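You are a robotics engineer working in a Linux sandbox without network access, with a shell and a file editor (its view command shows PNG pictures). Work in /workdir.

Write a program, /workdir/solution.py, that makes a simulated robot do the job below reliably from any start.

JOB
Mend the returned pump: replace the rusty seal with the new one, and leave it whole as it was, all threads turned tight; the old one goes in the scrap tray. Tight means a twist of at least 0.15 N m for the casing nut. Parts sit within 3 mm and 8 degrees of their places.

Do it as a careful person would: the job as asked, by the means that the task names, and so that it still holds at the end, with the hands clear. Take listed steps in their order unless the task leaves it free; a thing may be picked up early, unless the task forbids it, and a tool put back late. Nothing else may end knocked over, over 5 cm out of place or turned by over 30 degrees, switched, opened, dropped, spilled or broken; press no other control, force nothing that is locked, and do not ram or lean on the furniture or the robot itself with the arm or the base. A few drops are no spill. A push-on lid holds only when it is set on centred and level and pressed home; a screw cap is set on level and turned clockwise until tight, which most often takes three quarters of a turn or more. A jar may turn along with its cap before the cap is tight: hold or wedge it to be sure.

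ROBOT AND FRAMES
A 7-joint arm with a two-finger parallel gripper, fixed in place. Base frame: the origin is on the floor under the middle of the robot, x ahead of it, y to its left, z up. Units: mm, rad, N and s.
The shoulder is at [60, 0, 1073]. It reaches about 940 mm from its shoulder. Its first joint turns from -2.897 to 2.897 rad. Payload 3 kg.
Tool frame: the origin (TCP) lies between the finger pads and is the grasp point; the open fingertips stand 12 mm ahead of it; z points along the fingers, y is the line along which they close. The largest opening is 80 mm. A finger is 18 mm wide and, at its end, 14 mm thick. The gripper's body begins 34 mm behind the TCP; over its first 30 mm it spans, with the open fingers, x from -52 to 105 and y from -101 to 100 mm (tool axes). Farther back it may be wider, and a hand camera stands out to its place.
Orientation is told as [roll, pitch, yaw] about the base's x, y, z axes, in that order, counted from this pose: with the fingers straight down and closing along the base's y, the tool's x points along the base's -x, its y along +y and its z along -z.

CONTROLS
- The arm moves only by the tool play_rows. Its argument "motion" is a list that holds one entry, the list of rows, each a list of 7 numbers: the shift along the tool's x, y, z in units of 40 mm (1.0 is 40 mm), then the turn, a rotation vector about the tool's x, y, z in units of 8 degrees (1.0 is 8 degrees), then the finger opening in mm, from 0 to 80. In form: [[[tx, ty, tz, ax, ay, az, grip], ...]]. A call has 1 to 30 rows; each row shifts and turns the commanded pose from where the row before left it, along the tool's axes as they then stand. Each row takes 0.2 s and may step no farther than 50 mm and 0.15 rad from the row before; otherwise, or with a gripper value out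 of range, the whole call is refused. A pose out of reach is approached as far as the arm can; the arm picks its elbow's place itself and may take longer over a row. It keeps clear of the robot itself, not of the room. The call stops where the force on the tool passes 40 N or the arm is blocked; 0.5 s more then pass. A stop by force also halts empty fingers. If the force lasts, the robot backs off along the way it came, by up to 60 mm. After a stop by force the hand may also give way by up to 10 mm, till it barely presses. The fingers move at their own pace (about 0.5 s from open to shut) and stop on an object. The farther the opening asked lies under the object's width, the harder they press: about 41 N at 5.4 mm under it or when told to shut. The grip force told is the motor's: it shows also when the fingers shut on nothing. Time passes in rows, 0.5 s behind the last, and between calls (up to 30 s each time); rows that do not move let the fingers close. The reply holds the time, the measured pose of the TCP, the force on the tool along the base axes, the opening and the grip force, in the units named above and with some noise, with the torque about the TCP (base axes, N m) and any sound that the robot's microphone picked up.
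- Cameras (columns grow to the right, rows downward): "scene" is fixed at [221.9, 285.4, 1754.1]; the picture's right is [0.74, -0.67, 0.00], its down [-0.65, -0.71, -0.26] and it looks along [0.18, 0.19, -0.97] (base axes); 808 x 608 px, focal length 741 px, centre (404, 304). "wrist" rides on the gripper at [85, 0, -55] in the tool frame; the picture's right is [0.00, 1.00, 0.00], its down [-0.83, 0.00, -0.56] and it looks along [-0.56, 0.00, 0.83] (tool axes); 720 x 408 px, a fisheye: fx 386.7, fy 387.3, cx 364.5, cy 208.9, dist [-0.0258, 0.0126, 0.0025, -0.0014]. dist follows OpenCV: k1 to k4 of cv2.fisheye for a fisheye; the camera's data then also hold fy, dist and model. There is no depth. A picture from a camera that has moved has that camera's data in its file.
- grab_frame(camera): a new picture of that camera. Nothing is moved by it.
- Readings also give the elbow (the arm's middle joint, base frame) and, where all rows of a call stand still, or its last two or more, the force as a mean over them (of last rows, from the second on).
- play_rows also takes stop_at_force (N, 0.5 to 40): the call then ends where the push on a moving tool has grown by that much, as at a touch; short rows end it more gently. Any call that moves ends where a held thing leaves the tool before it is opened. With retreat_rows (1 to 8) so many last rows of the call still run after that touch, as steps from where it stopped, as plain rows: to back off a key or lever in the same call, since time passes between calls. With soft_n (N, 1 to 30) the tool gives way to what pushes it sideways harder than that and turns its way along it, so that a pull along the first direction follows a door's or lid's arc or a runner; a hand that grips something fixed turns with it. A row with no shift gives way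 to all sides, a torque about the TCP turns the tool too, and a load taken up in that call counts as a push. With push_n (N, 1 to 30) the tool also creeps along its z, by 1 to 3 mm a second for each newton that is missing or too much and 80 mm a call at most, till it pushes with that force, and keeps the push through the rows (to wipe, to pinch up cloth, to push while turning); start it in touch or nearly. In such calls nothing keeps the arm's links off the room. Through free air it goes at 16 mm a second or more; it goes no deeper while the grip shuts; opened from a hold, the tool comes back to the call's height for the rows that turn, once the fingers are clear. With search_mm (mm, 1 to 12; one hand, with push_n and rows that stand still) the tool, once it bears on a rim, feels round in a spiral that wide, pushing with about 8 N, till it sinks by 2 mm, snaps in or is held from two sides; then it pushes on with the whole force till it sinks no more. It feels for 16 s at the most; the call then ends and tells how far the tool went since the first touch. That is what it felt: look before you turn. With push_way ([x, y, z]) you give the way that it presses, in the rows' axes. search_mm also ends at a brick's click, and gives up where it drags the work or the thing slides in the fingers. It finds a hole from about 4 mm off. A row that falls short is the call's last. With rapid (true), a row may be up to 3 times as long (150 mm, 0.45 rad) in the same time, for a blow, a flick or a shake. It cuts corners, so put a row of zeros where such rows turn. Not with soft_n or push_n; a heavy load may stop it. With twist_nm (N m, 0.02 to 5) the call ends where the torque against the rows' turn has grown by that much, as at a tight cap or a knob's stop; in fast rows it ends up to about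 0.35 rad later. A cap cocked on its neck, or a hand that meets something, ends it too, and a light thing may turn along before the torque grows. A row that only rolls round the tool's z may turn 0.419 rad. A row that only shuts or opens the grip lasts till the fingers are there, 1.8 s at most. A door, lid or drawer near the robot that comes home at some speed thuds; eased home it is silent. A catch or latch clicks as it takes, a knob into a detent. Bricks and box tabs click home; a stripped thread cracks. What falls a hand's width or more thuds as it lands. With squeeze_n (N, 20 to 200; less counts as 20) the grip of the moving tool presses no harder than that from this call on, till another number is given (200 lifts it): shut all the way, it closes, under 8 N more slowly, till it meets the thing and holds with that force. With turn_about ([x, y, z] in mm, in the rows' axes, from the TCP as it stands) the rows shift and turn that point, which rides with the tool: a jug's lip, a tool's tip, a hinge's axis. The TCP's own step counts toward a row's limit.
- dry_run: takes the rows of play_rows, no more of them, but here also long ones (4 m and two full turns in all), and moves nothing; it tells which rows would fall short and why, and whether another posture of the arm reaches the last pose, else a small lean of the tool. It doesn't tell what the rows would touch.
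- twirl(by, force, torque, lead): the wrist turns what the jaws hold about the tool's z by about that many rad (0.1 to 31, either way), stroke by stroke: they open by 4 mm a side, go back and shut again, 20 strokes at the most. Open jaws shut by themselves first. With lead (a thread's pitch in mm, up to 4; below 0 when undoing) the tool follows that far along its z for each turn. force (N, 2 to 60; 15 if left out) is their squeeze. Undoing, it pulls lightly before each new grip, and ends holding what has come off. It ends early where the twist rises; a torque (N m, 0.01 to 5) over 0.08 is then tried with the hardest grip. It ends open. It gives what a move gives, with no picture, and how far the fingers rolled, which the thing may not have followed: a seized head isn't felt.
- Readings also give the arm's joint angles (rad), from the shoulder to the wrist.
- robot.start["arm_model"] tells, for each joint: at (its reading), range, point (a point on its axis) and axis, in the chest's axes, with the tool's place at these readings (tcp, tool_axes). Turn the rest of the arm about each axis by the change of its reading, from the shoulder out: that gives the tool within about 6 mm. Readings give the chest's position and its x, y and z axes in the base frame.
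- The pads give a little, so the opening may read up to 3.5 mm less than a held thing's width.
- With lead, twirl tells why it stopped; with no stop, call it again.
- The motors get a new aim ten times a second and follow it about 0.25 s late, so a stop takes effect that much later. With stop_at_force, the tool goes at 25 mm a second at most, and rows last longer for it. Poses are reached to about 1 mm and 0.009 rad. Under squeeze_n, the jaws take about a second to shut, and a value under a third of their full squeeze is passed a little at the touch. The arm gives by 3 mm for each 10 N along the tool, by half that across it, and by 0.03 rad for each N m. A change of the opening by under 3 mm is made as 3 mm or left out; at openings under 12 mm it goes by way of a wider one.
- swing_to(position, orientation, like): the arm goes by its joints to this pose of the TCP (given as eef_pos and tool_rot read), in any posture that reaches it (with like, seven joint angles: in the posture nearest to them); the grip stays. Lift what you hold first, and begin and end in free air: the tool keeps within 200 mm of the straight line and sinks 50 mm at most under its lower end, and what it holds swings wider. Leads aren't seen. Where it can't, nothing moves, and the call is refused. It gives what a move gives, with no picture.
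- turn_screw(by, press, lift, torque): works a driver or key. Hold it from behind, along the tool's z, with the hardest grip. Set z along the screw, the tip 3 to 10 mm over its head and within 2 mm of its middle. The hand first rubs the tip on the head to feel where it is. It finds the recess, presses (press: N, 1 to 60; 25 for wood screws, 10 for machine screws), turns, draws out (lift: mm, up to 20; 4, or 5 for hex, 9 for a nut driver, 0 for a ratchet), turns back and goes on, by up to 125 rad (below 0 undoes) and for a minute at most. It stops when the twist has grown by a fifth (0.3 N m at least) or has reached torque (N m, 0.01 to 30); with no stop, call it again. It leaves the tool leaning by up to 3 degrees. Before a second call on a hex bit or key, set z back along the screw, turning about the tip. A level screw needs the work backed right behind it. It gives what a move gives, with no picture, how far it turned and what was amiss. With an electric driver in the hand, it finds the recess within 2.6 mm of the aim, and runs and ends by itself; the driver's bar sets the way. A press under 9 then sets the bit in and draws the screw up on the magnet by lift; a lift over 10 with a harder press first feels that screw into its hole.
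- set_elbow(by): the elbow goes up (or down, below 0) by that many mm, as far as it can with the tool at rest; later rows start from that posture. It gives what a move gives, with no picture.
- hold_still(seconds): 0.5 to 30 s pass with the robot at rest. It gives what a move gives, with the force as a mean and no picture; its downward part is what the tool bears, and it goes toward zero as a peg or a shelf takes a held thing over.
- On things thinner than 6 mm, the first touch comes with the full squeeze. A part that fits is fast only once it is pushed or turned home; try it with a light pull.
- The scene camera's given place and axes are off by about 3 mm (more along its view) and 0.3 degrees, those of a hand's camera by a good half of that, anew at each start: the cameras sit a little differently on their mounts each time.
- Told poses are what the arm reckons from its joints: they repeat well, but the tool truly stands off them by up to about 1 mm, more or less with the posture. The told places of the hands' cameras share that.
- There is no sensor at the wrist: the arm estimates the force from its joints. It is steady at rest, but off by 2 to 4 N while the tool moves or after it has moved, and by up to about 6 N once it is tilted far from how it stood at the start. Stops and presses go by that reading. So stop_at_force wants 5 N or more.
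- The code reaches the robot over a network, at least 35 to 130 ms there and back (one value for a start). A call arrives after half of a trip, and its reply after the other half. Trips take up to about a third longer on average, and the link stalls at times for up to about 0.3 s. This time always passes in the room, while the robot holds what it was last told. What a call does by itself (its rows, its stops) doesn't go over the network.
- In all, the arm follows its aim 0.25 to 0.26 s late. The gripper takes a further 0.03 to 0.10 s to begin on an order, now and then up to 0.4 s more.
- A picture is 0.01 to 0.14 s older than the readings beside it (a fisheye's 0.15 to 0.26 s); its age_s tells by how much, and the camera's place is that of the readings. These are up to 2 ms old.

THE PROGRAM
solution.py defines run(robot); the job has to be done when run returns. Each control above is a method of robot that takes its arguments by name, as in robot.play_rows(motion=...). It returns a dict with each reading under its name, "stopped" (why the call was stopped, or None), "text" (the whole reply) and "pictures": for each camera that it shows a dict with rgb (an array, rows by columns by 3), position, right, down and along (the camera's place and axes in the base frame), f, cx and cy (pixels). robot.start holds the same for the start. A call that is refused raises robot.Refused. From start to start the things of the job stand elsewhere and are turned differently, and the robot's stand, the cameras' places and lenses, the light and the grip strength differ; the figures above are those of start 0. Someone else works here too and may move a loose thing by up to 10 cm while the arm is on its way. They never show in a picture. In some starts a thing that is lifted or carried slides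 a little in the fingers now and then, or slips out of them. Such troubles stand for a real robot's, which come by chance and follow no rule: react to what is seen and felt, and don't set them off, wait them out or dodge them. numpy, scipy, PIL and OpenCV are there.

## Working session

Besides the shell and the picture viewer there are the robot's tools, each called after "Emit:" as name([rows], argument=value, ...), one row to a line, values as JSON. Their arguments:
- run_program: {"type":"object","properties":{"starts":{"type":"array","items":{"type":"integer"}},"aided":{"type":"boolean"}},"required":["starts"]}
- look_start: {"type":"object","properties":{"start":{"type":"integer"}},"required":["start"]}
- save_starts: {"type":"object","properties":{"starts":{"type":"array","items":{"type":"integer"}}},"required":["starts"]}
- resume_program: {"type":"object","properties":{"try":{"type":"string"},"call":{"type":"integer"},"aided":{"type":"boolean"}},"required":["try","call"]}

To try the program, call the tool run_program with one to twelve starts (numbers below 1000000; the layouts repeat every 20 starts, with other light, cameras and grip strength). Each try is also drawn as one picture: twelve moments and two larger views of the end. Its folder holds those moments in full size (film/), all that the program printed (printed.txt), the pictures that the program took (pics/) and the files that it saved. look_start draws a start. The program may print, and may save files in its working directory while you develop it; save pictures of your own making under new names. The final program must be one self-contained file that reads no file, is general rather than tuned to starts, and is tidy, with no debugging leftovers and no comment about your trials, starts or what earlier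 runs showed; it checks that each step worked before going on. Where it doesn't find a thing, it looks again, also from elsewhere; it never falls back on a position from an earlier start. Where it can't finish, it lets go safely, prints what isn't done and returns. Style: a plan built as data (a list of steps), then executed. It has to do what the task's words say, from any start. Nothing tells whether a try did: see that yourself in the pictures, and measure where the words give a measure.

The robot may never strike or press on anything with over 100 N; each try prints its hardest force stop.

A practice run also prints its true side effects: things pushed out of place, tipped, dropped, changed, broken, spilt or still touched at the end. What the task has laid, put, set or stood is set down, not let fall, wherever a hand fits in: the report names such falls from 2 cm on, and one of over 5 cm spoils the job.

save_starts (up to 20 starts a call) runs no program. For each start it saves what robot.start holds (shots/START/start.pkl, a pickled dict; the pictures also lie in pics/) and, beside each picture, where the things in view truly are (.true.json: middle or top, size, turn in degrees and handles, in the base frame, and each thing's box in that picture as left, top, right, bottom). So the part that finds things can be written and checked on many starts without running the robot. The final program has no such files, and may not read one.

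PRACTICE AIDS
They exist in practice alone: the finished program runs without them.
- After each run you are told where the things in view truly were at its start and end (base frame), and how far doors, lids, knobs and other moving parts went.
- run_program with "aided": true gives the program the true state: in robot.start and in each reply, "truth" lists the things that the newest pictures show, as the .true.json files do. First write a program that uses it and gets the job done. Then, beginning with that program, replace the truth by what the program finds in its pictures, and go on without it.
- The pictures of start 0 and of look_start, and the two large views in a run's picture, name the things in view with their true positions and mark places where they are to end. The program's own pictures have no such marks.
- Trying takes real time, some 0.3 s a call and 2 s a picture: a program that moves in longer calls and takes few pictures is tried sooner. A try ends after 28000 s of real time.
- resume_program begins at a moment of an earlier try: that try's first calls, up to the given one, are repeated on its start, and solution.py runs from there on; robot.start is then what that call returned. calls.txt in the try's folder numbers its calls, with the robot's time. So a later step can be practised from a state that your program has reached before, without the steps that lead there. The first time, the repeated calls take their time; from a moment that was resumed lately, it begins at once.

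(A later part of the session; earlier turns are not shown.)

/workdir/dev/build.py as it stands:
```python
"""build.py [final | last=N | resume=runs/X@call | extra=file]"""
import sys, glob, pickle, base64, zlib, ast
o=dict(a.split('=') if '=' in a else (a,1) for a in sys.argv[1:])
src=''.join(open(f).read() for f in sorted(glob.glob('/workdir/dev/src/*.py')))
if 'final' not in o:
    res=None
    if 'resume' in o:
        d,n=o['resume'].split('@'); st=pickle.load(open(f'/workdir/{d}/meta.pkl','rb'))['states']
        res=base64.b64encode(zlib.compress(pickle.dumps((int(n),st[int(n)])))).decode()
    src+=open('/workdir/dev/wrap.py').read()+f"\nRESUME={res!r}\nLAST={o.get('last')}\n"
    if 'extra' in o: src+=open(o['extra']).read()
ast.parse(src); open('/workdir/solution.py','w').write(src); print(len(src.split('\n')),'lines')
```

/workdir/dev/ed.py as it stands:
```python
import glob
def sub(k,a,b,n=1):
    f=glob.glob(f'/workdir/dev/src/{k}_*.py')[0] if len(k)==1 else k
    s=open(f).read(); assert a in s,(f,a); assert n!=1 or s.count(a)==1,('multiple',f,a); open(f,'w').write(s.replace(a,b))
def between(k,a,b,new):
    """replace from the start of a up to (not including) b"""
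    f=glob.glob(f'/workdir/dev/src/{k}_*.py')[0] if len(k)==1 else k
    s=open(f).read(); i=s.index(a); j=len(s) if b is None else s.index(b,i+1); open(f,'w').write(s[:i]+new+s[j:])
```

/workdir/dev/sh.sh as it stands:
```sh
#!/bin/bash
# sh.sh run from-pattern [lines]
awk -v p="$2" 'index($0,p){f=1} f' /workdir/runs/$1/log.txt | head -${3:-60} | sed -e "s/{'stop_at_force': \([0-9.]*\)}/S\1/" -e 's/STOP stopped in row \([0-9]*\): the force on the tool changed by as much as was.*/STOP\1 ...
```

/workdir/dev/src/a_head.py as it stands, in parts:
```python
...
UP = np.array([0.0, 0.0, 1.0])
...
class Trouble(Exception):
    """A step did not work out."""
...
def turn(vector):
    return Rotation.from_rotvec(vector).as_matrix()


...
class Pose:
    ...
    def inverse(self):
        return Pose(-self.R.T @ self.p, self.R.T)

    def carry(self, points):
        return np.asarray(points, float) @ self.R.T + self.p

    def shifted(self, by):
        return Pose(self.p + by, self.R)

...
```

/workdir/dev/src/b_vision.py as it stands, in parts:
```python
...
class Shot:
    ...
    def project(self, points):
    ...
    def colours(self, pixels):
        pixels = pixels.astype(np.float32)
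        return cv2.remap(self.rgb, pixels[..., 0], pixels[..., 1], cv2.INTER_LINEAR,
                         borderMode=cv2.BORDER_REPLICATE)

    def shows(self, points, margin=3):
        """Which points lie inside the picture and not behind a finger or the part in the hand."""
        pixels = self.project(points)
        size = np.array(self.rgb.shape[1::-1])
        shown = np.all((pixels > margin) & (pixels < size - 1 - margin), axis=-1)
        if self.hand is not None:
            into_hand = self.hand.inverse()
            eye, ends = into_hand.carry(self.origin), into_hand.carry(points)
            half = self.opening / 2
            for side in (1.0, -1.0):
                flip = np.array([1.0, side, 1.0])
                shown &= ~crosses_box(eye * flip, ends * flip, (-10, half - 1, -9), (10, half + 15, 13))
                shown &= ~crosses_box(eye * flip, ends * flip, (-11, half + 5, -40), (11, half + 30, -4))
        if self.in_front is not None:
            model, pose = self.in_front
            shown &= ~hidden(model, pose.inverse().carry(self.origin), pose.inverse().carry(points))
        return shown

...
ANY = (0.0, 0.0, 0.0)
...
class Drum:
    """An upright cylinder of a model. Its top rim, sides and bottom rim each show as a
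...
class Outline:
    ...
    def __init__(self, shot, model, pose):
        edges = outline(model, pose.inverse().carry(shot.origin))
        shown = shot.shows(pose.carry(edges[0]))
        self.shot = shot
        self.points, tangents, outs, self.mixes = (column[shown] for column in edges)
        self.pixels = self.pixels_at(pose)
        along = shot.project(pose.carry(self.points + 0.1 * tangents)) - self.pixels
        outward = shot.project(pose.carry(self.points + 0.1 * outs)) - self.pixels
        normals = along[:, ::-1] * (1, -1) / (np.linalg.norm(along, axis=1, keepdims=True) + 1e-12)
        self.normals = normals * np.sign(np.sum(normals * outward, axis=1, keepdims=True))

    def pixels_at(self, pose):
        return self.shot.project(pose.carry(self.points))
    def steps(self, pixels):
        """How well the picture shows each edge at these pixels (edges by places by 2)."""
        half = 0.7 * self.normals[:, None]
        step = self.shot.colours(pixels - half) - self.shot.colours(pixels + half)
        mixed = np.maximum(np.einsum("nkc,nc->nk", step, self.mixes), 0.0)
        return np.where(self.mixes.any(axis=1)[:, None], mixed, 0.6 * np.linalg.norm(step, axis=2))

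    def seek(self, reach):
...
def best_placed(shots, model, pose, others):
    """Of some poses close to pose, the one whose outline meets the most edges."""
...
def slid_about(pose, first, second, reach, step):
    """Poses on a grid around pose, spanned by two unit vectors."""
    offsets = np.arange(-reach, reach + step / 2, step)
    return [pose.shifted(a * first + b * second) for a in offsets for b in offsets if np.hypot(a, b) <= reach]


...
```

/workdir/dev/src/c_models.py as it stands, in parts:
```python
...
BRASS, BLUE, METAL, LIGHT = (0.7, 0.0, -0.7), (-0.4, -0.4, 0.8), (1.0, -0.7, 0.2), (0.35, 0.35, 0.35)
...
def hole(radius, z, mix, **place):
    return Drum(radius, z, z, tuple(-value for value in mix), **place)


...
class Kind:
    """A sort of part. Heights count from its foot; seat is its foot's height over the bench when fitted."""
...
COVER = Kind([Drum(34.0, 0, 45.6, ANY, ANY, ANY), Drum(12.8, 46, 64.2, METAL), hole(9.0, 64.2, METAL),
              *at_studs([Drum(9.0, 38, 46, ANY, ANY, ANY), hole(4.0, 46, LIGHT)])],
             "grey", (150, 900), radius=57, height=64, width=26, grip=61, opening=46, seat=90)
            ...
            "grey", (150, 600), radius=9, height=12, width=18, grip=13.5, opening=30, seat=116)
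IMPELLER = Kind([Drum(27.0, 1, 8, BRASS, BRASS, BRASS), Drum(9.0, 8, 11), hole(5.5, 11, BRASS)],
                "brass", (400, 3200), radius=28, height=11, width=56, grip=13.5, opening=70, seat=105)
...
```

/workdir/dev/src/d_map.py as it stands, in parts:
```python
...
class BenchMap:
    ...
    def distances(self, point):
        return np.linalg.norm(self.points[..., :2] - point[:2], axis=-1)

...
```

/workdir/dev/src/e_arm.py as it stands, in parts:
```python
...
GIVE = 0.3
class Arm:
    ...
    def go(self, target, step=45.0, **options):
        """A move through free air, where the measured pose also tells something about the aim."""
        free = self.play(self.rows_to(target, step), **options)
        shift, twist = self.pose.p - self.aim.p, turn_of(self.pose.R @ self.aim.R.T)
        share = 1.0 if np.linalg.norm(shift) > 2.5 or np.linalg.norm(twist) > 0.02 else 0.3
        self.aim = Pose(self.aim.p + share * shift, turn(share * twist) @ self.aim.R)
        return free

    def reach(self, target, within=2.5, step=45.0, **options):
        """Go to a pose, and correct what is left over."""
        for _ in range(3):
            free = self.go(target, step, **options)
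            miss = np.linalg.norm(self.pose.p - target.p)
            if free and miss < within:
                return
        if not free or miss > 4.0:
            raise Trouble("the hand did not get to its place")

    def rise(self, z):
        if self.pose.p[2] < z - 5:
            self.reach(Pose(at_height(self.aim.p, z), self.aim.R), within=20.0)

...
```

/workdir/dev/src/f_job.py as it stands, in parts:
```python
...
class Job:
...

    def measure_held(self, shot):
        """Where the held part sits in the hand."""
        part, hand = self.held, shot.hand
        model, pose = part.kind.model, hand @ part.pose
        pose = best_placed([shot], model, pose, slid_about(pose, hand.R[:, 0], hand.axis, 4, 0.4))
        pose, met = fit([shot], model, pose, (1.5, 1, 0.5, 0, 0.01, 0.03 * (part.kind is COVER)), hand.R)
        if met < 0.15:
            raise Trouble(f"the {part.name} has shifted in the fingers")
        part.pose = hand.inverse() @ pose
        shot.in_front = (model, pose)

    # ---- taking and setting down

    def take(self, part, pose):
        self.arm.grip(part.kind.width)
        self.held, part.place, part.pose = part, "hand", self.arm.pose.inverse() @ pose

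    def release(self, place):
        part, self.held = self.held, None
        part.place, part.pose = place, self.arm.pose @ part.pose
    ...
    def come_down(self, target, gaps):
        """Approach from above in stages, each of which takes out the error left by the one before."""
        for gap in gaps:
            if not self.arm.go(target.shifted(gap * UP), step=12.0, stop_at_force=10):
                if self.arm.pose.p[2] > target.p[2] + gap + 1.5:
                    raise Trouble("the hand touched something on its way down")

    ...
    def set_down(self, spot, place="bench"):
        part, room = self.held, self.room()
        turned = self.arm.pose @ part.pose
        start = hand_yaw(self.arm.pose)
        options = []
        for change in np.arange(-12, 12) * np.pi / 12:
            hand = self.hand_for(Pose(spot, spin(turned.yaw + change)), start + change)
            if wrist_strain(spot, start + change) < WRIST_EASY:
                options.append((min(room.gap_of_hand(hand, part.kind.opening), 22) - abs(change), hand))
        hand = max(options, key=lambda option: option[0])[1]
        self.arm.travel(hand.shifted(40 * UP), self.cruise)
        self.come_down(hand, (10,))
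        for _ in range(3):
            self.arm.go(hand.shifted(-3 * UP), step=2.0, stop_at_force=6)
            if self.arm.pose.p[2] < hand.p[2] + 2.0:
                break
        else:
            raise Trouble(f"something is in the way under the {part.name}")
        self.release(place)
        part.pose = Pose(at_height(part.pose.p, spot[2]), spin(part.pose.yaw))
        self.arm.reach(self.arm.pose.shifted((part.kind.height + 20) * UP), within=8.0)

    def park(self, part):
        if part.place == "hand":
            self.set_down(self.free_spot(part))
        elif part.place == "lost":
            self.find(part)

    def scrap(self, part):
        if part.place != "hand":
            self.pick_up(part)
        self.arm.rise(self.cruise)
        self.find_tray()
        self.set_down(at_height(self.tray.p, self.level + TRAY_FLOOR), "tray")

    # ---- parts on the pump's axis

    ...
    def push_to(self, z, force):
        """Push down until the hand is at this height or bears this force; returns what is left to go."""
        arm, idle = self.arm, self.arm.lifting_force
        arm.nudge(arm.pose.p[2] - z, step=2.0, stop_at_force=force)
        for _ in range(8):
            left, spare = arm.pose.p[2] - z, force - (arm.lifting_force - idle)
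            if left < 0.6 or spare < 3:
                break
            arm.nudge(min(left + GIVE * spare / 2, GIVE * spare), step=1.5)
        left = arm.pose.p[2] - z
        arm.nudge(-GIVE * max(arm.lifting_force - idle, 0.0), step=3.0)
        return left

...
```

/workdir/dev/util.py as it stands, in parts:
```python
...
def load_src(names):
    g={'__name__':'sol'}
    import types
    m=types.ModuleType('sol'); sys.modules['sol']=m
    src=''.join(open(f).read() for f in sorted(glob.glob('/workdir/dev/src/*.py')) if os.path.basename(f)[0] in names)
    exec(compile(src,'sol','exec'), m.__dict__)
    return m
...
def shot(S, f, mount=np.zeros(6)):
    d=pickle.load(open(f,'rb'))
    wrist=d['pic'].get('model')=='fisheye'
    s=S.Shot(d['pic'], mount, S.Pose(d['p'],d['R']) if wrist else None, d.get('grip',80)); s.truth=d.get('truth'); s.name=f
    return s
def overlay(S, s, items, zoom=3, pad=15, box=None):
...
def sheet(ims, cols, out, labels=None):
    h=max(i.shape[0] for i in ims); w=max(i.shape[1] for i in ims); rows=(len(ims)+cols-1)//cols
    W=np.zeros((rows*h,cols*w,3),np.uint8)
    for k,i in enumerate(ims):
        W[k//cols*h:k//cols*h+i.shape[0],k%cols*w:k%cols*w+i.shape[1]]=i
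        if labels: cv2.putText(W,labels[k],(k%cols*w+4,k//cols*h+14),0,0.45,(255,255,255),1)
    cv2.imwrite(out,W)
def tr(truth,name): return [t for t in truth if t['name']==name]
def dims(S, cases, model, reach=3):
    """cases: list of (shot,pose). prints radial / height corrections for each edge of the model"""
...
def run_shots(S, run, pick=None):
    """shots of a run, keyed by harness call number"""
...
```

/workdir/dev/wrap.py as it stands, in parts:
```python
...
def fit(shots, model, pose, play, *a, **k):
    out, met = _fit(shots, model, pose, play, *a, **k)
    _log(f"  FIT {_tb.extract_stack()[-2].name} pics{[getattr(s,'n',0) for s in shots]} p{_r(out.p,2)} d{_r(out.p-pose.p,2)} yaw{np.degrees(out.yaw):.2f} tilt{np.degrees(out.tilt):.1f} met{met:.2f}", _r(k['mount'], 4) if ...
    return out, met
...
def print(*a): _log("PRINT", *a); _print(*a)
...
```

```bash
cd /workdir && dev/sh.sh 023_start0 "STEP ('pull_off', 'rusty" 34 | tail -26; dev/sh.sh 023_start6 "STEP ('pull_off', 'rusty" 28 | tail -20; cat > dev/t7.py <<'EOF'
from util import *
S=load_src('abcde')
ims=[]
for run,ns in (('023_start17',(171,244,254)),):
    sh,meta=run_shots(S,run,ns)
    for n,s in sh.items():
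        t=tr(s.truth,'vaned impeller')[0]; print(t)
        c=s.project(np.array(t['centre'],float)); r=int(45*387/np.linalg.norm(np.array(t['centre'])-s.origin))
        im=cv2.getRectSubPix(s.picture['rgb'][...,::-1].copy(),(2*r,2*r),tuple(map(float,c)))
        ims.append(cv2.resize(im,(600,600),interpolation=cv2.INTER_CUBIC))
sheet(ims,3,'/workdir/dev/o.png')
EOF
cd dev; python3 t7.py
```

```text
  #189 rows1 S10 p[383.5,465.9,849.0] a[0.6,-0.1,-0.3] r[0.002,-0.002,1.831] F[-0.3,1.0,1.0] m0.11 w36.2/0.2 e1325  
  #190 rows1  p[383.2,465.8,848.9] a[0.1,-0.2,-0.3] r[-0.002,0.006,1.831] F[-2.8,-0.4,0.0] m-0.05 w23.7/40.2 e1325  
 <take rusty seal hand [-0.41,0.26,18.1] tilt0.4 | rusty seal:[382,467,838]/y-45/t0
  #191 rows8  p[383.1,465.8,863.3] a[0.0,-0.2,0.1] r[-0.002,0.007,1.831] F[-1.8,-2.7,-9.3] m-0.17 w23.7/40.8 e1332  
  #192 rows8  p[383.1,466.7,939.5] a[0.2,0.7,-0.5] r[-0.001,0.005,1.831] F[0.8,-0.5,-1.4] m-0.06 w23.7/40.9 e1359  
STEP ('scrap', 'rusty seal') call 192 real 408
  #193 rows3  p[382.9,466.4,1069.9] a[-0.1,0.2,-0.1] r[-0.001,0.005,1.831] F[-0.7,1.5,0.0] m0.01 w23.7/40.5 e1383  
  #194 rows10  p[570.2,377.9,1070.3] a[0.3,0.1,0.3] r[0.0,0.347,0.642] F[-0.3,2.1,-0.2] m-0.12 w23.4/41.0 e1302  
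  #197 rows4  p[603.1,402.5,939.9] a[0.3,0.2,-0.1] r[0.0,0.005,0.642] F[-1.1,3.5,0.6] m-0.1 w23.4/41.0 e1302  
  #198 rows4  p[602.6,402.4,801.5] a[-0.2,0.1,-0.4] r[0.0,0.007,0.644] F[0.6,0.6,-1.3] m-0.21 w23.4/41.0 e1242  
  #199 rows3 S10 p[603.7,402.6,771.4] a[0.9,0.3,-0.5] r[0.0,0.007,0.644] F[-0.3,0.9,0.9] m-0.06 w23.4/40.9 e1224  
  #200 rows7 S6 p[603.9,402.6,764.6] a[1.1,0.3,5.7] r[0.0,0.007,0.644] F[0.3,1.0,2.0] m0.11 w23.4/40.6 e1220 STOP7
  #201 rows3 S6 p[603.5,402.3,764.6] a[0.7,0.0,5.7] r[0.0,0.007,0.644] F[-0.8,0.2,2.1] m0.08 w23.4/40.7 e1220 STOP3
  #202 rows3 S6 p[603.4,402.4,764.6] a[0.6,0.1,5.7] r[-0.002,0.004,0.644] F[-0.6,0.7,2.1] m0.09 w23.4/40.3 e1220 STOP3
PRINT scrap rusty seal: something is in the way under the rusty seal
  #203 rows4  p[603.0,403.1,939.9] a[-0.4,0.7,-0.1] r[-0.002,0.003,0.642] F[-1.5,1.4,-0.9] m-0.16 w23.4/40.6 e1302  
  #204 rows3  p[602.2,402.9,1069.9] a[-1.1,0.3,-0.1] r[-0.002,0.003,0.642] F[-0.2,2.3,0.3] m-0.05 w23.4/40.8 e1329  
  #205 rows4  p[569.6,379.0,1070.3] a[-0.3,0.8,0.3] r[-0.004,0.349,0.632] F[0.4,0.9,1.5] m-0.22 w23.4/41.2 e1301  
  #208 rows4  p[602.9,401.9,940.5] a[0.0,-0.1,0.5] r[-0.005,0.005,0.634] F[-0.5,-0.3,0.3] m0.02 w23.4/41.0 e1302  
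  #209 rows4  p[603.1,401.7,801.9] a[0.2,-0.3,-0.0] r[-0.007,0.005,0.635] F[0.8,1.5,1.5] m-0.03 w23.4/40.5 e1243  
  #210 rows3 S10 p[602.5,402.0,771.4] a[-0.4,-0.0,-0.5] r[-0.007,0.007,0.635] F[0.9,-0.1,0.6] m0.03 w23.4/41.0 e1226  
  #211 rows7 S6 p[602.3,402.2,764.6] a[-0.6,0.2,5.7] r[-0.007,0.007,0.635] F[0.1,1.2,2.0] m0.02 w23.4/40.8 e1221 STOP6
  #212 rows3 S6 p[602.6,402.2,764.7] a[-0.3,0.2,5.8] r[0.001,0.009,0.626] F[0.2,-0.2,3.3] m-0.09 w23.4/40.7 e1221 STOP3
  #213 rows3 S6 p[602.5,402.3,764.6] a[-0.4,0.3,5.7] r[0.0,0.009,0.632] F[-0.8,-0.8,2.8] m-0.12 w23.4/40.4 e1221 STOP3
PRINT scrap rusty seal: something is in the way under the rusty seal
  #214 rows4  p[602.1,400.7,939.1] a[-0.4,-1.6,-0.9] r[0.002,0.01,0.63] F[-0.5,0.0,-0.5] m-0.16 w23.4/40.9 e1303  
  #191 rows1 S10 p[550.3,-40.6,849.6] a[0.3,-0.2,-0.2] r[0.002,0.0,1.051] F[1.3,-0.5,-1.7] m0.02 w36.5/0.0 e1360  
  #192 rows1  p[550.1,-40.6,849.8] a[-0.0,-0.1,0.1] r[0.003,0.0,1.051] F[0.2,-0.5,-1.6] m-0.05 w23.8/36.3 e1360  
 <take rusty seal hand [-0.13,0.11,18.51] tilt0.2 | rusty seal:[550,-40,838]/y-89/t0
  #193 rows8  p[549.9,-40.4,859.8] a[-0.2,0.1,-3.9] r[0.003,0.002,1.051] F[1.4,-2.1,-12.3] m-0.53 w23.8/35.7 e1364  
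  #194 rows8  p[549.8,-39.9,939.4] a[-0.2,0.5,-0.6] r[0.003,0.0,1.051] F[2.1,-0.5,-3.1] m-0.33 w23.8/35.5 e1386  
STEP ('scrap', 'rusty seal') call 194 real 413
  #195 rows3  p[549.7,-40.3,1069.7] a[-0.3,-0.0,-0.3] r[0.003,0.0,1.051] F[1.8,0.1,-3.0] m-0.14 w23.8/35.9 e1398  
  #196 rows12  p[620.3,-226.1,1070.5] a[-1.5,-0.1,0.5] r[-0.003,0.351,-0.386] F[0.9,0.0,-1.3] m-0.15 w23.5/36.2 e1330  
  #199 rows7  p[660.8,-240.7,941.0] a[0.6,0.1,1.0] r[-0.004,-0.007,0.401] F[1.5,0.0,-1.8] m-0.22 w23.5/35.7 e1325  
  #200 rows4  p[660.3,-241.3,802.6] a[0.1,-0.5,-0.2] r[0.0,-0.002,0.398] F[1.3,-0.3,0.4] m-0.23 w23.5/35.7 e1267  
  #201 rows3 S10 p[660.5,-241.1,772.9] a[0.3,-0.3,0.1] r[0.0,0.0,0.398] F[2.0,0.1,-0.1] m0.16 w23.5/36.2 e1250  
  #202 rows7 S6 p[660.7,-241.2,765.0] a[0.5,-0.4,5.2] r[0.0,-0.002,0.398] F[1.9,-0.9,-1.7] m-0.06 w23.5/35.9 e1245 STOP7
  #203 rows3 S6 p[660.3,-240.7,765.1] a[0.1,0.1,5.3] r[0.008,0.003,0.407] F[0.3,-1.1,-1.3] m-0.08 w23.5/36.2 e1244 STOP3
  #204 rows3 S6 p[660.4,-240.9,765.0] a[0.2,-0.1,5.2] r[0.007,0.002,0.407] F[-0.7,-0.8,-0.4] m-0.15 w23.5/36.1 e1244 STOP3
PRINT scrap rusty seal: something is in the way under the rusty seal
  #205 rows4  p[659.0,-240.9,939.3] a[-1.4,0.0,-0.7] r[0.005,0.0,0.4] F[1.7,0.0,-2.4] m-0.18 w23.5/35.9 e1324  
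  #206 rows3  p[658.8,-239.9,1069.9] a[-1.2,1.0,-0.1] r[0.005,-0.002,0.4] F[2.4,-1.5,-2.0] m-0.14 w23.5/35.8 e1351  
  #207 rows7  p[621.0,-225.7,1070.2] a[-1.1,-0.4,0.2] r[0.002,0.347,-0.379] F[1.0,-1.7,-1.5] m-0.22 w23.5/36.6 e1330  
  #210 rows7  p[660.9,-241.2,940.6] a[0.4,-0.3,0.6] r[0.0,0.0,0.408] F[1.6,0.3,-1.9] m-0.2 w23.5/35.6 e1324  
  #211 rows4  p[660.7,-241.2,802.2] a[0.2,-0.3,-0.6] r[-0.002,-0.004,0.407] F[2.0,0.0,-1.7] m-0.11 w23.5/35.9 e1266  
{'name': 'vaned impeller', 'centre': [452.0, 396.0, 850.0], 'size': [56.0, 56.0, 11.0], 'yaw': -45.0, 'tilt': 0, 'foot_top_z': [845.0, 856.0]}
{'name': 'vaned impeller', 'centre': [551.0, 204.0, 745.0], 'size': [56.0, 56.0, 11.0], 'yaw': -44.0, 'tilt': 0, 'foot_top_z': [740.0, 751.0]}
{'name': 'vaned impeller', 'centre': [452.0, 398.0, 912.0], 'size': [56.0, 56.0, 11.0], 'yaw': -44.0, 'tilt': 0, 'foot_top_z': [906.0, 918.0]}
```

View /workdir/dev/o.png

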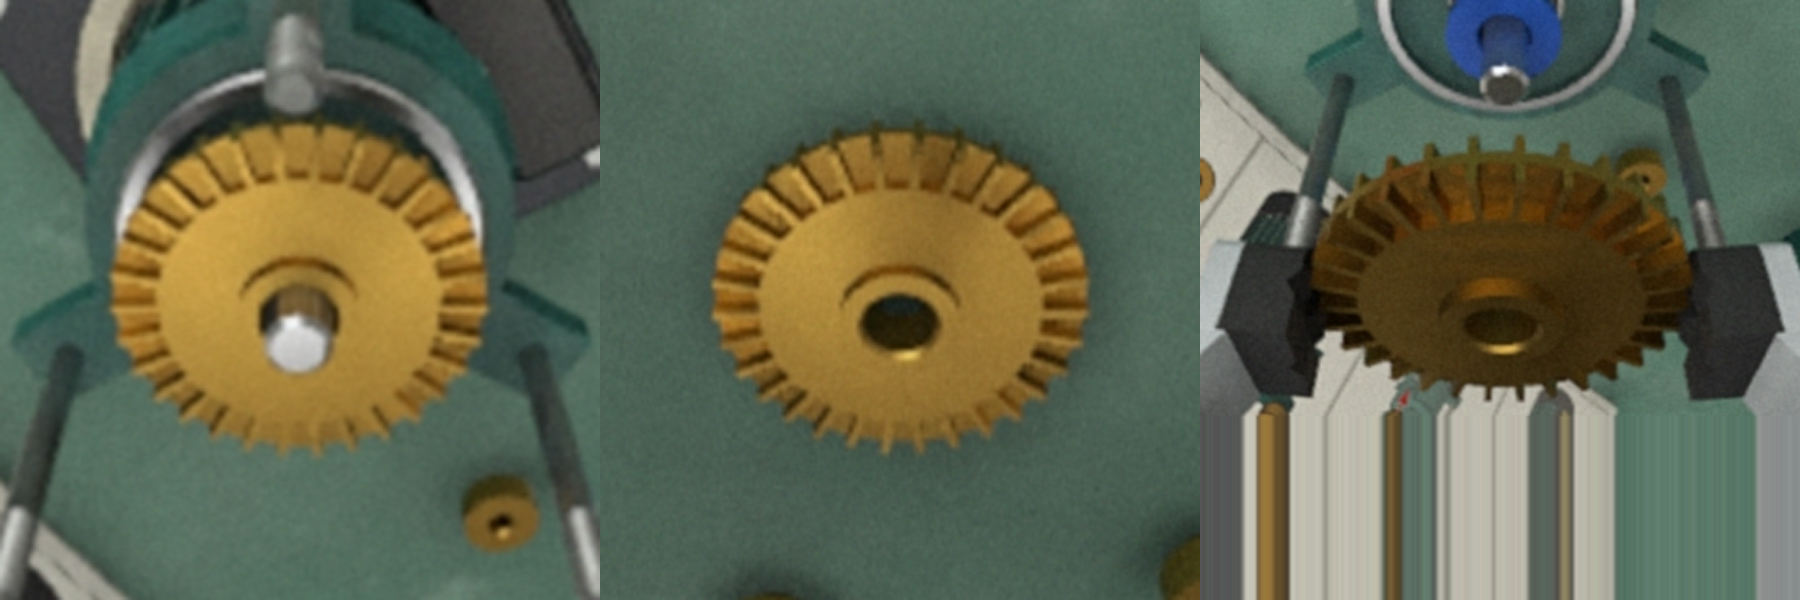

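```bash
cd /workdir && grep -h "impeller" runs/023_start{0,6,15}/log.txt | grep "<" | cut -c1-150; grep -h "FIT" runs/023_start{0,6,15}/log.txt | cut -c1-110 | awk '{print $2,$3,$4,$6,$NF}' | column -c 200; cat > dev/t8.py <<'EOF'
from util import *
S=load_src('abcde'); D=S.Drum; ANY=S.ANY
cases=[]
for run in ('023_start17','023_start15','023_start0','023_start6'):
    sh,meta=run_shots(S,run)
    for n,s in sh.items():
        if s.d['step']==('pull_off','impeller'):
            pump,met=S.fit([s],S.BODY,S.Pose(*s.d['pump']),(1.5,1.5,0,0,0,0.03))
            cases.append((s,pump.shifted(105*S.UP)))
        if s.d['step']==('fit_on_shaft','impeller') and s.d['parts']['impeller'][0]=='bench':
            cases.append((s,S.Pose(*s.d['parts']['impeller'][1])))
M=[D(26.3,3.3,4.8,S.BRASS,None,S.BRASS),D(20,1,8,ANY),D(8.5,8,11,ANY),S.hole(5.7,11,S.LIGHT)]
for k in range(1):
    dims(S,cases,M,reach=3)
    dims(S,[c for c in cases if c[1].p[2]<800],M,reach=4)
sheet([overlay(S,s,[(M,p)],zoom=500) for s,p in cases],3,'/workdir/dev/o.png')
EOF
cd dev; python3 t8.py
```

```text
 <take clip hand [-0.21,-0.34,13.6] tilt0.3 | impeller clip:[382,467,862]/y-45/t0 returned pump:[382,467,818]/y-45/t0
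 <release clip bench [515.7,520.4,738.8] tilt0.2 | impeller clip:[515,520,746]/y45/t0 returned pump:[382,467,818]/y-45/t0
 <take impeller hand [-0.55,-0.07,13.7] tilt0.3 | vaned impeller:[382,467,850]/y-45/t0 returned pump:[382,467,818]/y-45/t0
 <release impeller bench [292.31,673.31,739.0] tilt0.1 | vaned impeller:[292,673,745]/y75/t0 returned pump:[382,467,818]/y-45/t0
 <take clip hand [-0.13,0.37,12.81] tilt0.1 | impeller clip:[550,-40,862]/y-90/t0 returned pump:[550,-40,818]/y-90/t0
 <release clip bench [693.28,-33.72,739.79] tilt0.1 | impeller clip:[694,-33,746]/y16/t0 returned pump:[550,-40,818]/y-90/t0
 <take impeller hand [-0.07,0.13,13.71] tilt0.3 | vaned impeller:[550,-40,850]/y-90/t0 returned pump:[550,-40,818]/y-90/t0
 <release impeller bench [541.69,170.17,739.99] tilt0.0 | vaned impeller:[542,171,745]/y-90/t0 returned pump:[550,-40,818]/y-90/t0
 <take clip hand [-0.04,0.29,13.35] tilt0.1 | impeller clip:[523,396,862]/y-45/t0 returned pump:[523,396,818]/y-45/t0
 <release clip bench [644.74,283.11,740.55] tilt0.3 | impeller clip:[645,283,746]/y-60/t0 returned pump:[523,396,818]/y-45/t0
 <take impeller hand [-0.53,-0.08,13.85] tilt0.2 | vaned impeller:[523,396,851]/y-44/t0 returned pump:[523,396,818]/y-45/t0
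 <release impeller bench [336.07,515.24,740.65] tilt0.1 | vaned impeller:[336,515,745]/y-74/t0 returned pump:[523,396,818]/y-45/t0
 <examine impeller bench [333.74,513.16,741.36] tilt0.0 | vaned impeller:[336,515,745]/y-74/t0 returned pump:[523,396,818]/y-45/t0
 <take impeller hand [0.11,-0.08,13.95] tilt0.2 | vaned impeller:[336,515,746]/y-74/t0 returned pump:[523,396,818]/y-45/t0
 <measure_held impeller hand [0.19,0.48,15.21] tilt0.2 | vaned impeller:[522,400,911]/y-14/t0 returned pump:[523,396,818]/y-45/t0
 <line_up impeller hand [0.19,0.48,15.21] tilt0.2 | vaned impeller:[523,400,872]/y-15/t0 returned pump:[523,396,818]/y-45/t0
 <measure_held impeller hand [-0.07,0.19,12.22] tilt0.5 | vaned impeller:[523,399,913]/y-15/t11 returned pump:[523,396,818]/y-45/t0
 <line_up impeller hand [-0.07,0.19,12.22] tilt0.5 | vaned impeller:[522,399,870]/y-16/t10 returned pump:[523,396,818]/y-45/t0
 <measure_held impeller hand [-0.07,0.19,12.22] tilt0.5 | vaned impeller:[522,400,912]/y-16/t13 returned pump:[523,396,818]/y-45/t0
 <line_up impeller hand [-0.07,0.19,12.22] tilt0.5 | vaned impeller:[522,400,912]/y-16/t13 returned pump:[523,396,818]/y-45/t0
 <measure_held impeller hand [-0.07,0.19,12.22] tilt0.5 | vaned impeller:[523,399,913]/y-16/t13 returned pump:[523,396,818]/y-45/t0
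 <line_up impeller hand [-0.07,0.19,12.22] tilt0.5 | vaned impeller:[523,399,913]/y-16/t13 returned pump:[523,396,818]/y-45/t0
  r=26.3 z=3.3..4.8 off=0 rim   n=600 dr=+1.50 dz=+0.24 w=0.30 in1px=0.95 mad=6.61
  r=26.3 z=3.3..4.8 off=0 base  n=266 dr=+1.47 dz=+0.46 w=0.64 in1px=0.87 mad=0.51
  r=20 z=1..8 off=0 rim   n=600 dr=+1.02 dz=-0.08 w=0.71 in1px=0.89 mad=0.39
  r=8.5 z=8..11 off=0 rim   n=252 dr=+0.10 dz=-0.77 w=0.55 in1px=0.72 mad=0.86
  r=5.7 z=11..11 off=0 rim   n=168 dr=+0.08 dz=-0.71 w=0.77 in1px=0.72 mad=0.69
  r=26.3 z=3.3..4.8 off=0 rim   n=200 dr=+1.62 dz=+0.39 w=0.55 in1px=0.91 mad=0.76
  r=26.3 z=3.3..4.8 off=0 base  n=88 dr=+1.56 dz=+1.05 w=0.76 in1px=0.70 mad=0.78
  r=20 z=1..8 off=0 rim   n=200 dr=+1.01 dz=+0.28 w=0.67 in1px=0.68 mad=0.75
  r=8.5 z=8..11 off=0 rim   n=84 dr=-0.26 dz=-1.11 w=0.41 in1px=0.56 mad=1.23
  r=5.7 z=11..11 off=0 rim   n=56 dr=-0.28 dz=-0.79 w=0.95 in1px=0.57 mad=0.85bash: column: command not found
```

View /workdir/dev/o.png

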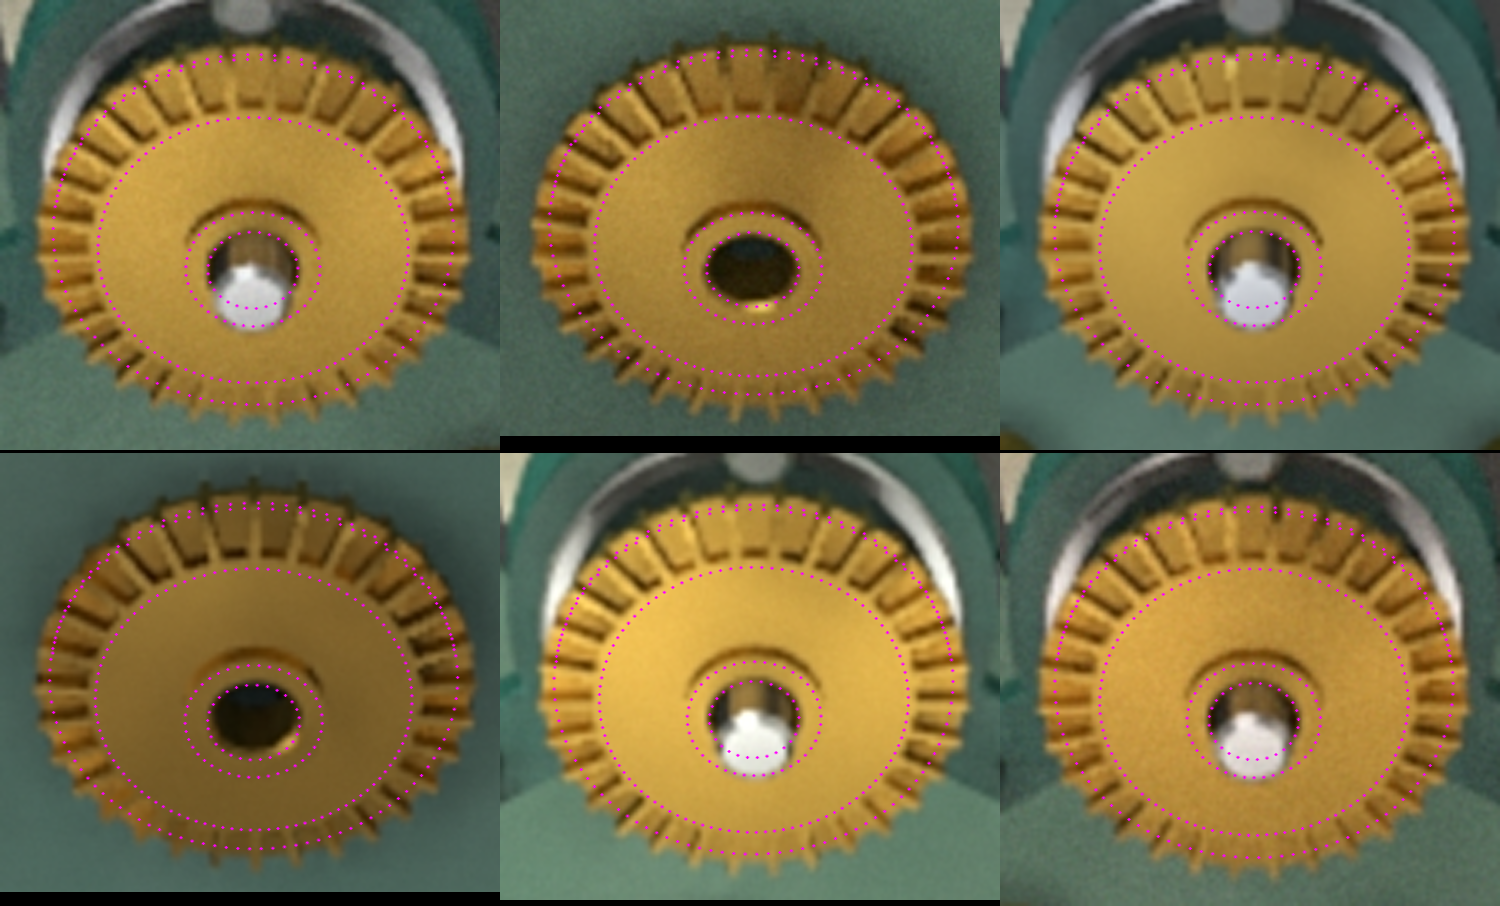

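```bash
cd /workdir && cat > dev/t9.py <<'EOF'
from util import *
S=load_src('abcde'); D=S.Drum; ANY=S.ANY
M=[D(27.8,3.8,5.0,S.BRASS,None,S.BRASS),D(21,1,8,ANY),D(8.5,8,10.3,ANY),S.hole(5.7,10.3,S.LIGHT)]
ims=[];cases=[]
for run in ('023_start17','023_start15'):
    sh,meta=run_shots(S,run)
    for n,s in sh.items():
        if s.d['step']==('fit_on_shaft','impeller'):
            place,pose=s.d['parts']['impeller']; pose=S.Pose(*pose); t=tr(s.truth,'vaned impeller')[0]
            if place=='bench':
                p=S.best_placed([s],M,pose,S.slid_about(pose,*np.eye(3)[:2],14,0.7)); p,met=S.fit([s],M,p,(2,2,0.3,0,0,0))
            else:
                pose=s.hand@pose
                p=S.best_placed([s],M,pose,S.slid_about(pose,s.hand.R[:,0],s.hand.axis,4,0.4)); p,met=S.fit([s],M,p,(1.5,1,1,0,0.1,0),s.hand.R)
            print(n,place,np.round(p.carry([0,0,5.5]),2),round(np.degrees(p.tilt),1),round(met,2),t['centre'],t['tilt'])
            ims.append(overlay(S,s,[(M,p)],zoom=480))
            if t['tilt']==0 and place=='hand': cases.append((s,p))
dims(S,cases,M)
sheet(ims[:9],3,'/workdir/dev/o.png')
EOF
cd dev; python3 t9.py
```

```text
244 bench [550.86 204.08 746.23] 0.0 0.65 [551.0, 204.0, 745.0] 0
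254 hand [452.08 397.47 912.15] 0.8 0.24 [452.0, 398.0, 912.0] 0
265 hand [451.43 398.51 911.64] 0.4 0.22 [451.0, 399.0, 911.0] 1
277 hand [451.54 399.4  912.02] 1.1 0.26 [452.0, 400.0, 912.0] 4
288 hand [451.24 399.32 911.88] 2.2 0.24 [451.0, 400.0, 912.0] 5
253 bench [335.5  514.95 746.48] 0.0 0.6 [336.0, 515.0, 745.0] 0
263 hand [522.44 398.96 911.49] 1.2 0.27 [522.0, 400.0, 911.0] 0
274 hand [522.58 398.55 912.83] 1.2 0.19 [523.0, 399.0, 913.0] 11
286 hand [522.44 397.59 917.17] 0.6 0.14 [522.0, 400.0, 912.0] 13
291 hand [523.08 397.98 913.95] 2.9 0.15 [523.0, 399.0, 913.0] 13
  r=27.8 z=3.8..5.0 off=0 rim   n=161 dr=+0.43 dz=-0.44 w=0.52 in1px=0.60 mad=0.96
  r=27.8 z=3.8..5.0 off=0 base  n=80 dr=-0.10 dz=-0.14 w=0.62 in1px=0.80 mad=0.52
  r=21 z=1..8 off=0 rim   n=200 dr=-0.13 dz=+0.73 w=0.52 in1px=0.66 mad=0.80
  r=8.5 z=8..10.3 off=0 rim   n=84 dr=-0.98 dz=+0.09 w=0.43 in1px=0.74 mad=1.51
  r=5.7 z=10.3..10.3 off=0 rim   n=56 dr=-0.62 dz=+0.31 w=0.73 in1px=0.89 mad=0.31
```

View /workdir/dev/o.png

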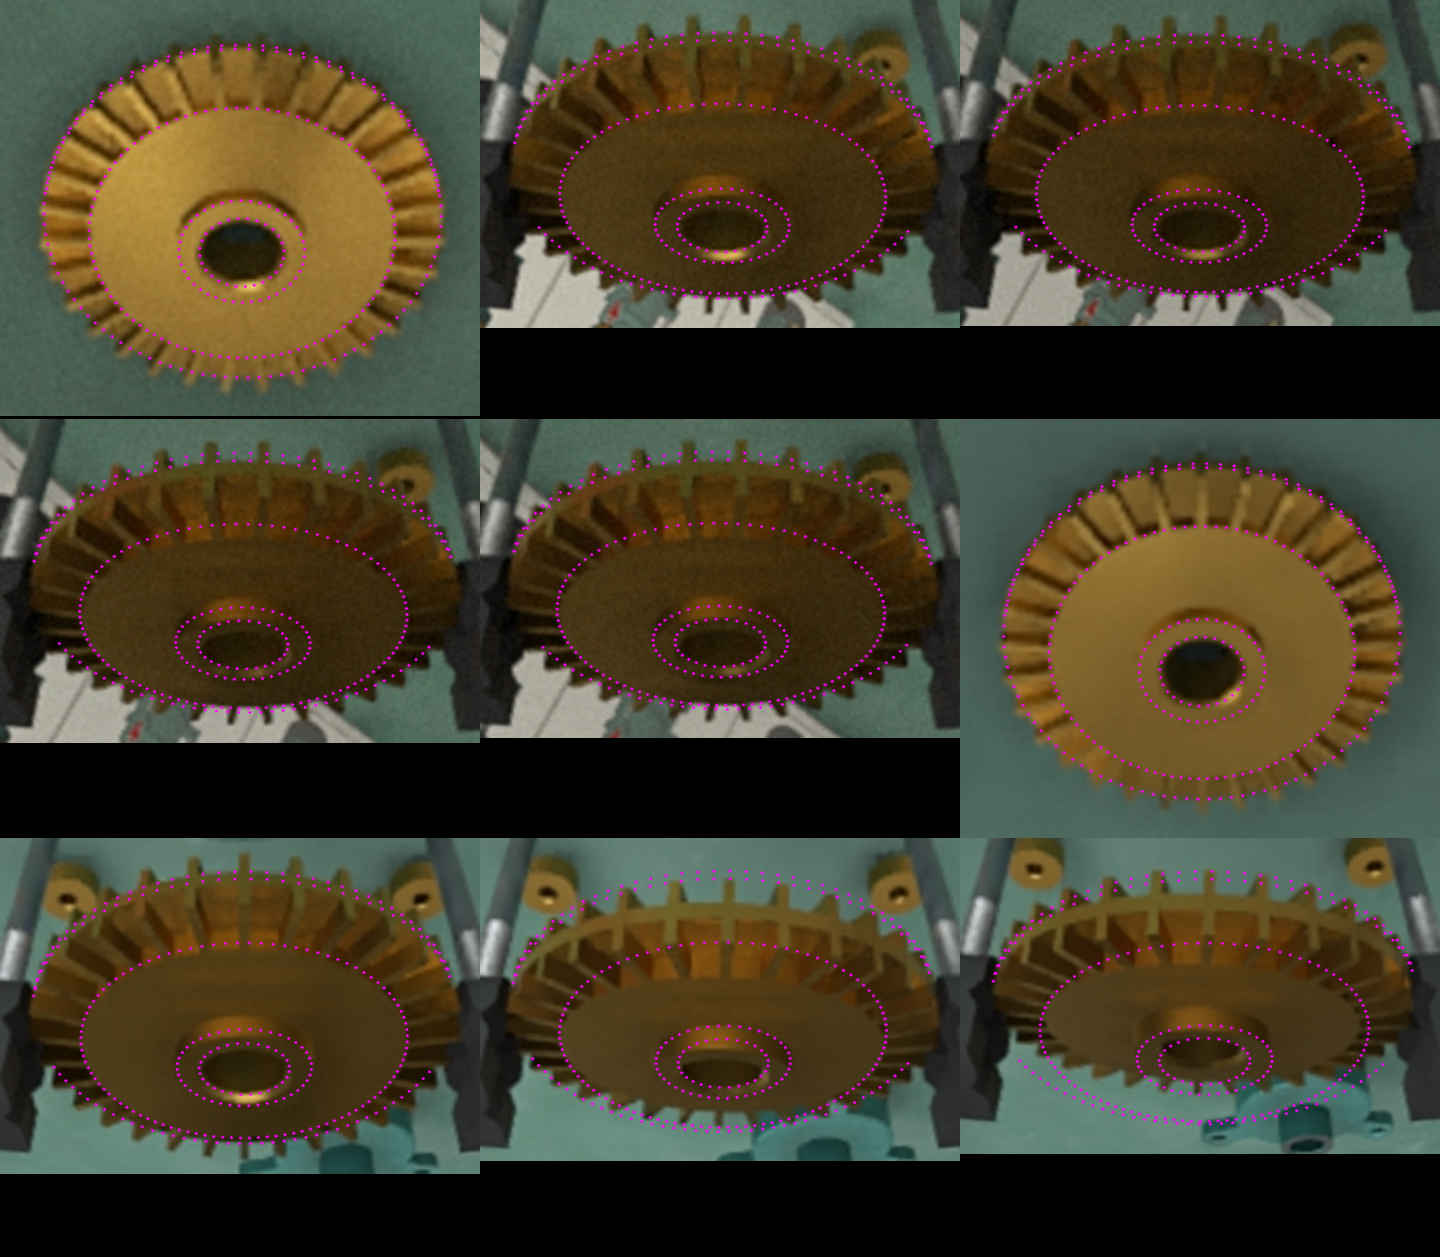

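```bash
cd /workdir/dev && python3 - <<'EOF'
from ed import *
sub('c','''IMPELLER = Kind([Drum(27.0, 1, 8, BRASS, BRASS, BRASS), Drum(9.0, 8, 11), hole(5.5, 11, BRASS)],''',
'''IMPELLER = Kind([Drum(27.9, 3.8, 4.8, BRASS, None, BRASS), Drum(21.0, 1, 8.3, ANY), Drum(8.2, 8.3, 10.3, ANY),
                 hole(5.4, 10.4, LIGHT)],''')
sub('b','''        return np.where(self.mixes.any(axis=1)[:, None], mixed, 0.6 * np.linalg.norm(step, axis=2))
''','''        return self.gains * np.where(self.mixes.any(axis=1)[:, None], mixed, 0.6 * np.linalg.norm(step, axis=2))
''')
sub('b','''        self.normals = normals * np.sign(np.sum(normals * outward, axis=1, keepdims=True))
''','''        self.normals = normals * np.sign(np.sum(normals * outward, axis=1, keepdims=True))
        self.gains = shot.gains(self.pixels[:, None]) if len(self.points) else 1.0
''')
sub('b','''    def shows(self, points, margin=3):''','''    def gains(self, pixels):
        """How much more an edge counts at these pixels for lying in the shade."""
        return np.clip(100.0 / (self.colours(pixels).mean(axis=-1) + 20.0), 1.0, 2.0)

    def shows(self, points, margin=3):''')
between('f','    def measure_held','    # ---- taking','''    def measure_held(self, shot):
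        """Check that the held part still sits in the hand as it was taken, and refine its place there."""
        part, hand = self.held, shot.hand
        model, taken = part.kind.model, hand @ part.pose
        pad = hand.p + 8.0 * hand.axis
        tipped = [Pose(pad + frame @ (taken.p - pad), frame @ taken.R)
                  for frame in (turn(hand.R[:, 1] * angle) for angle in np.arange(-0.24, 0.25, 0.04))]
        pose = best_placed([shot], model, taken,
                           [other for pose in tipped for other in slid_about(pose, hand.R[:, 0], hand.axis, 5, 0.5)])
        _, slid_met = fit([shot], model, pose, (1.5, 1, 1.5, 0, 0.05, 0.03 * (part.kind is COVER)), hand.R)
        pose, met = fit([shot], model, taken, (0.7, 1, 0.2, 0, 0.003, 0.03 * (part.kind is COVER)), hand.R)
        if met < max(0.15, 0.7 * slid_met):
            raise Trouble(f"the {part.name} has shifted in the fingers")
        part.pose = hand.inverse() @ pose
        shot.in_front = (model, pose)

''')
sub('f','''            if self.arm.pose.p[2] < hand.p[2] + 2.0:
                break
        else:
''','''            if self.arm.pose.p[2] < hand.p[2] + 2.0 + 2.5 * attempt:
                break
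        else:
            self.bench.bare[self.bench.distances(spot) < 30] = False
''')
sub('f','''        for _ in range(3):
            self.arm.go(hand.shifted(-3 * UP), step=2.0, stop_at_force=6)''','''        for attempt in range(3):
            self.arm.go(hand.shifted(-4 * UP), step=2.0, stop_at_force=6)''')
sub('f','''        self.come_down(hand, (10,))''','''        self.come_down(hand, (12,))''')
sub('f','''        for _ in range(8):
            left, spare''','''        for _ in range(12):
            left, spare''')
sub('f','''min(left + GIVE * spare / 2, GIVE * spare)''','''min(left + 0.5, GIVE * spare)''')
sub('f','''        arm.rise(self.cruise)

    def withdraw''','''        arm.rise(self.cruise)
        if self.held is not None:
            self.park(self.held)

    def withdraw''')
EOF
cd .. && python3 dev/build.py
```

```text
1273 lines
```

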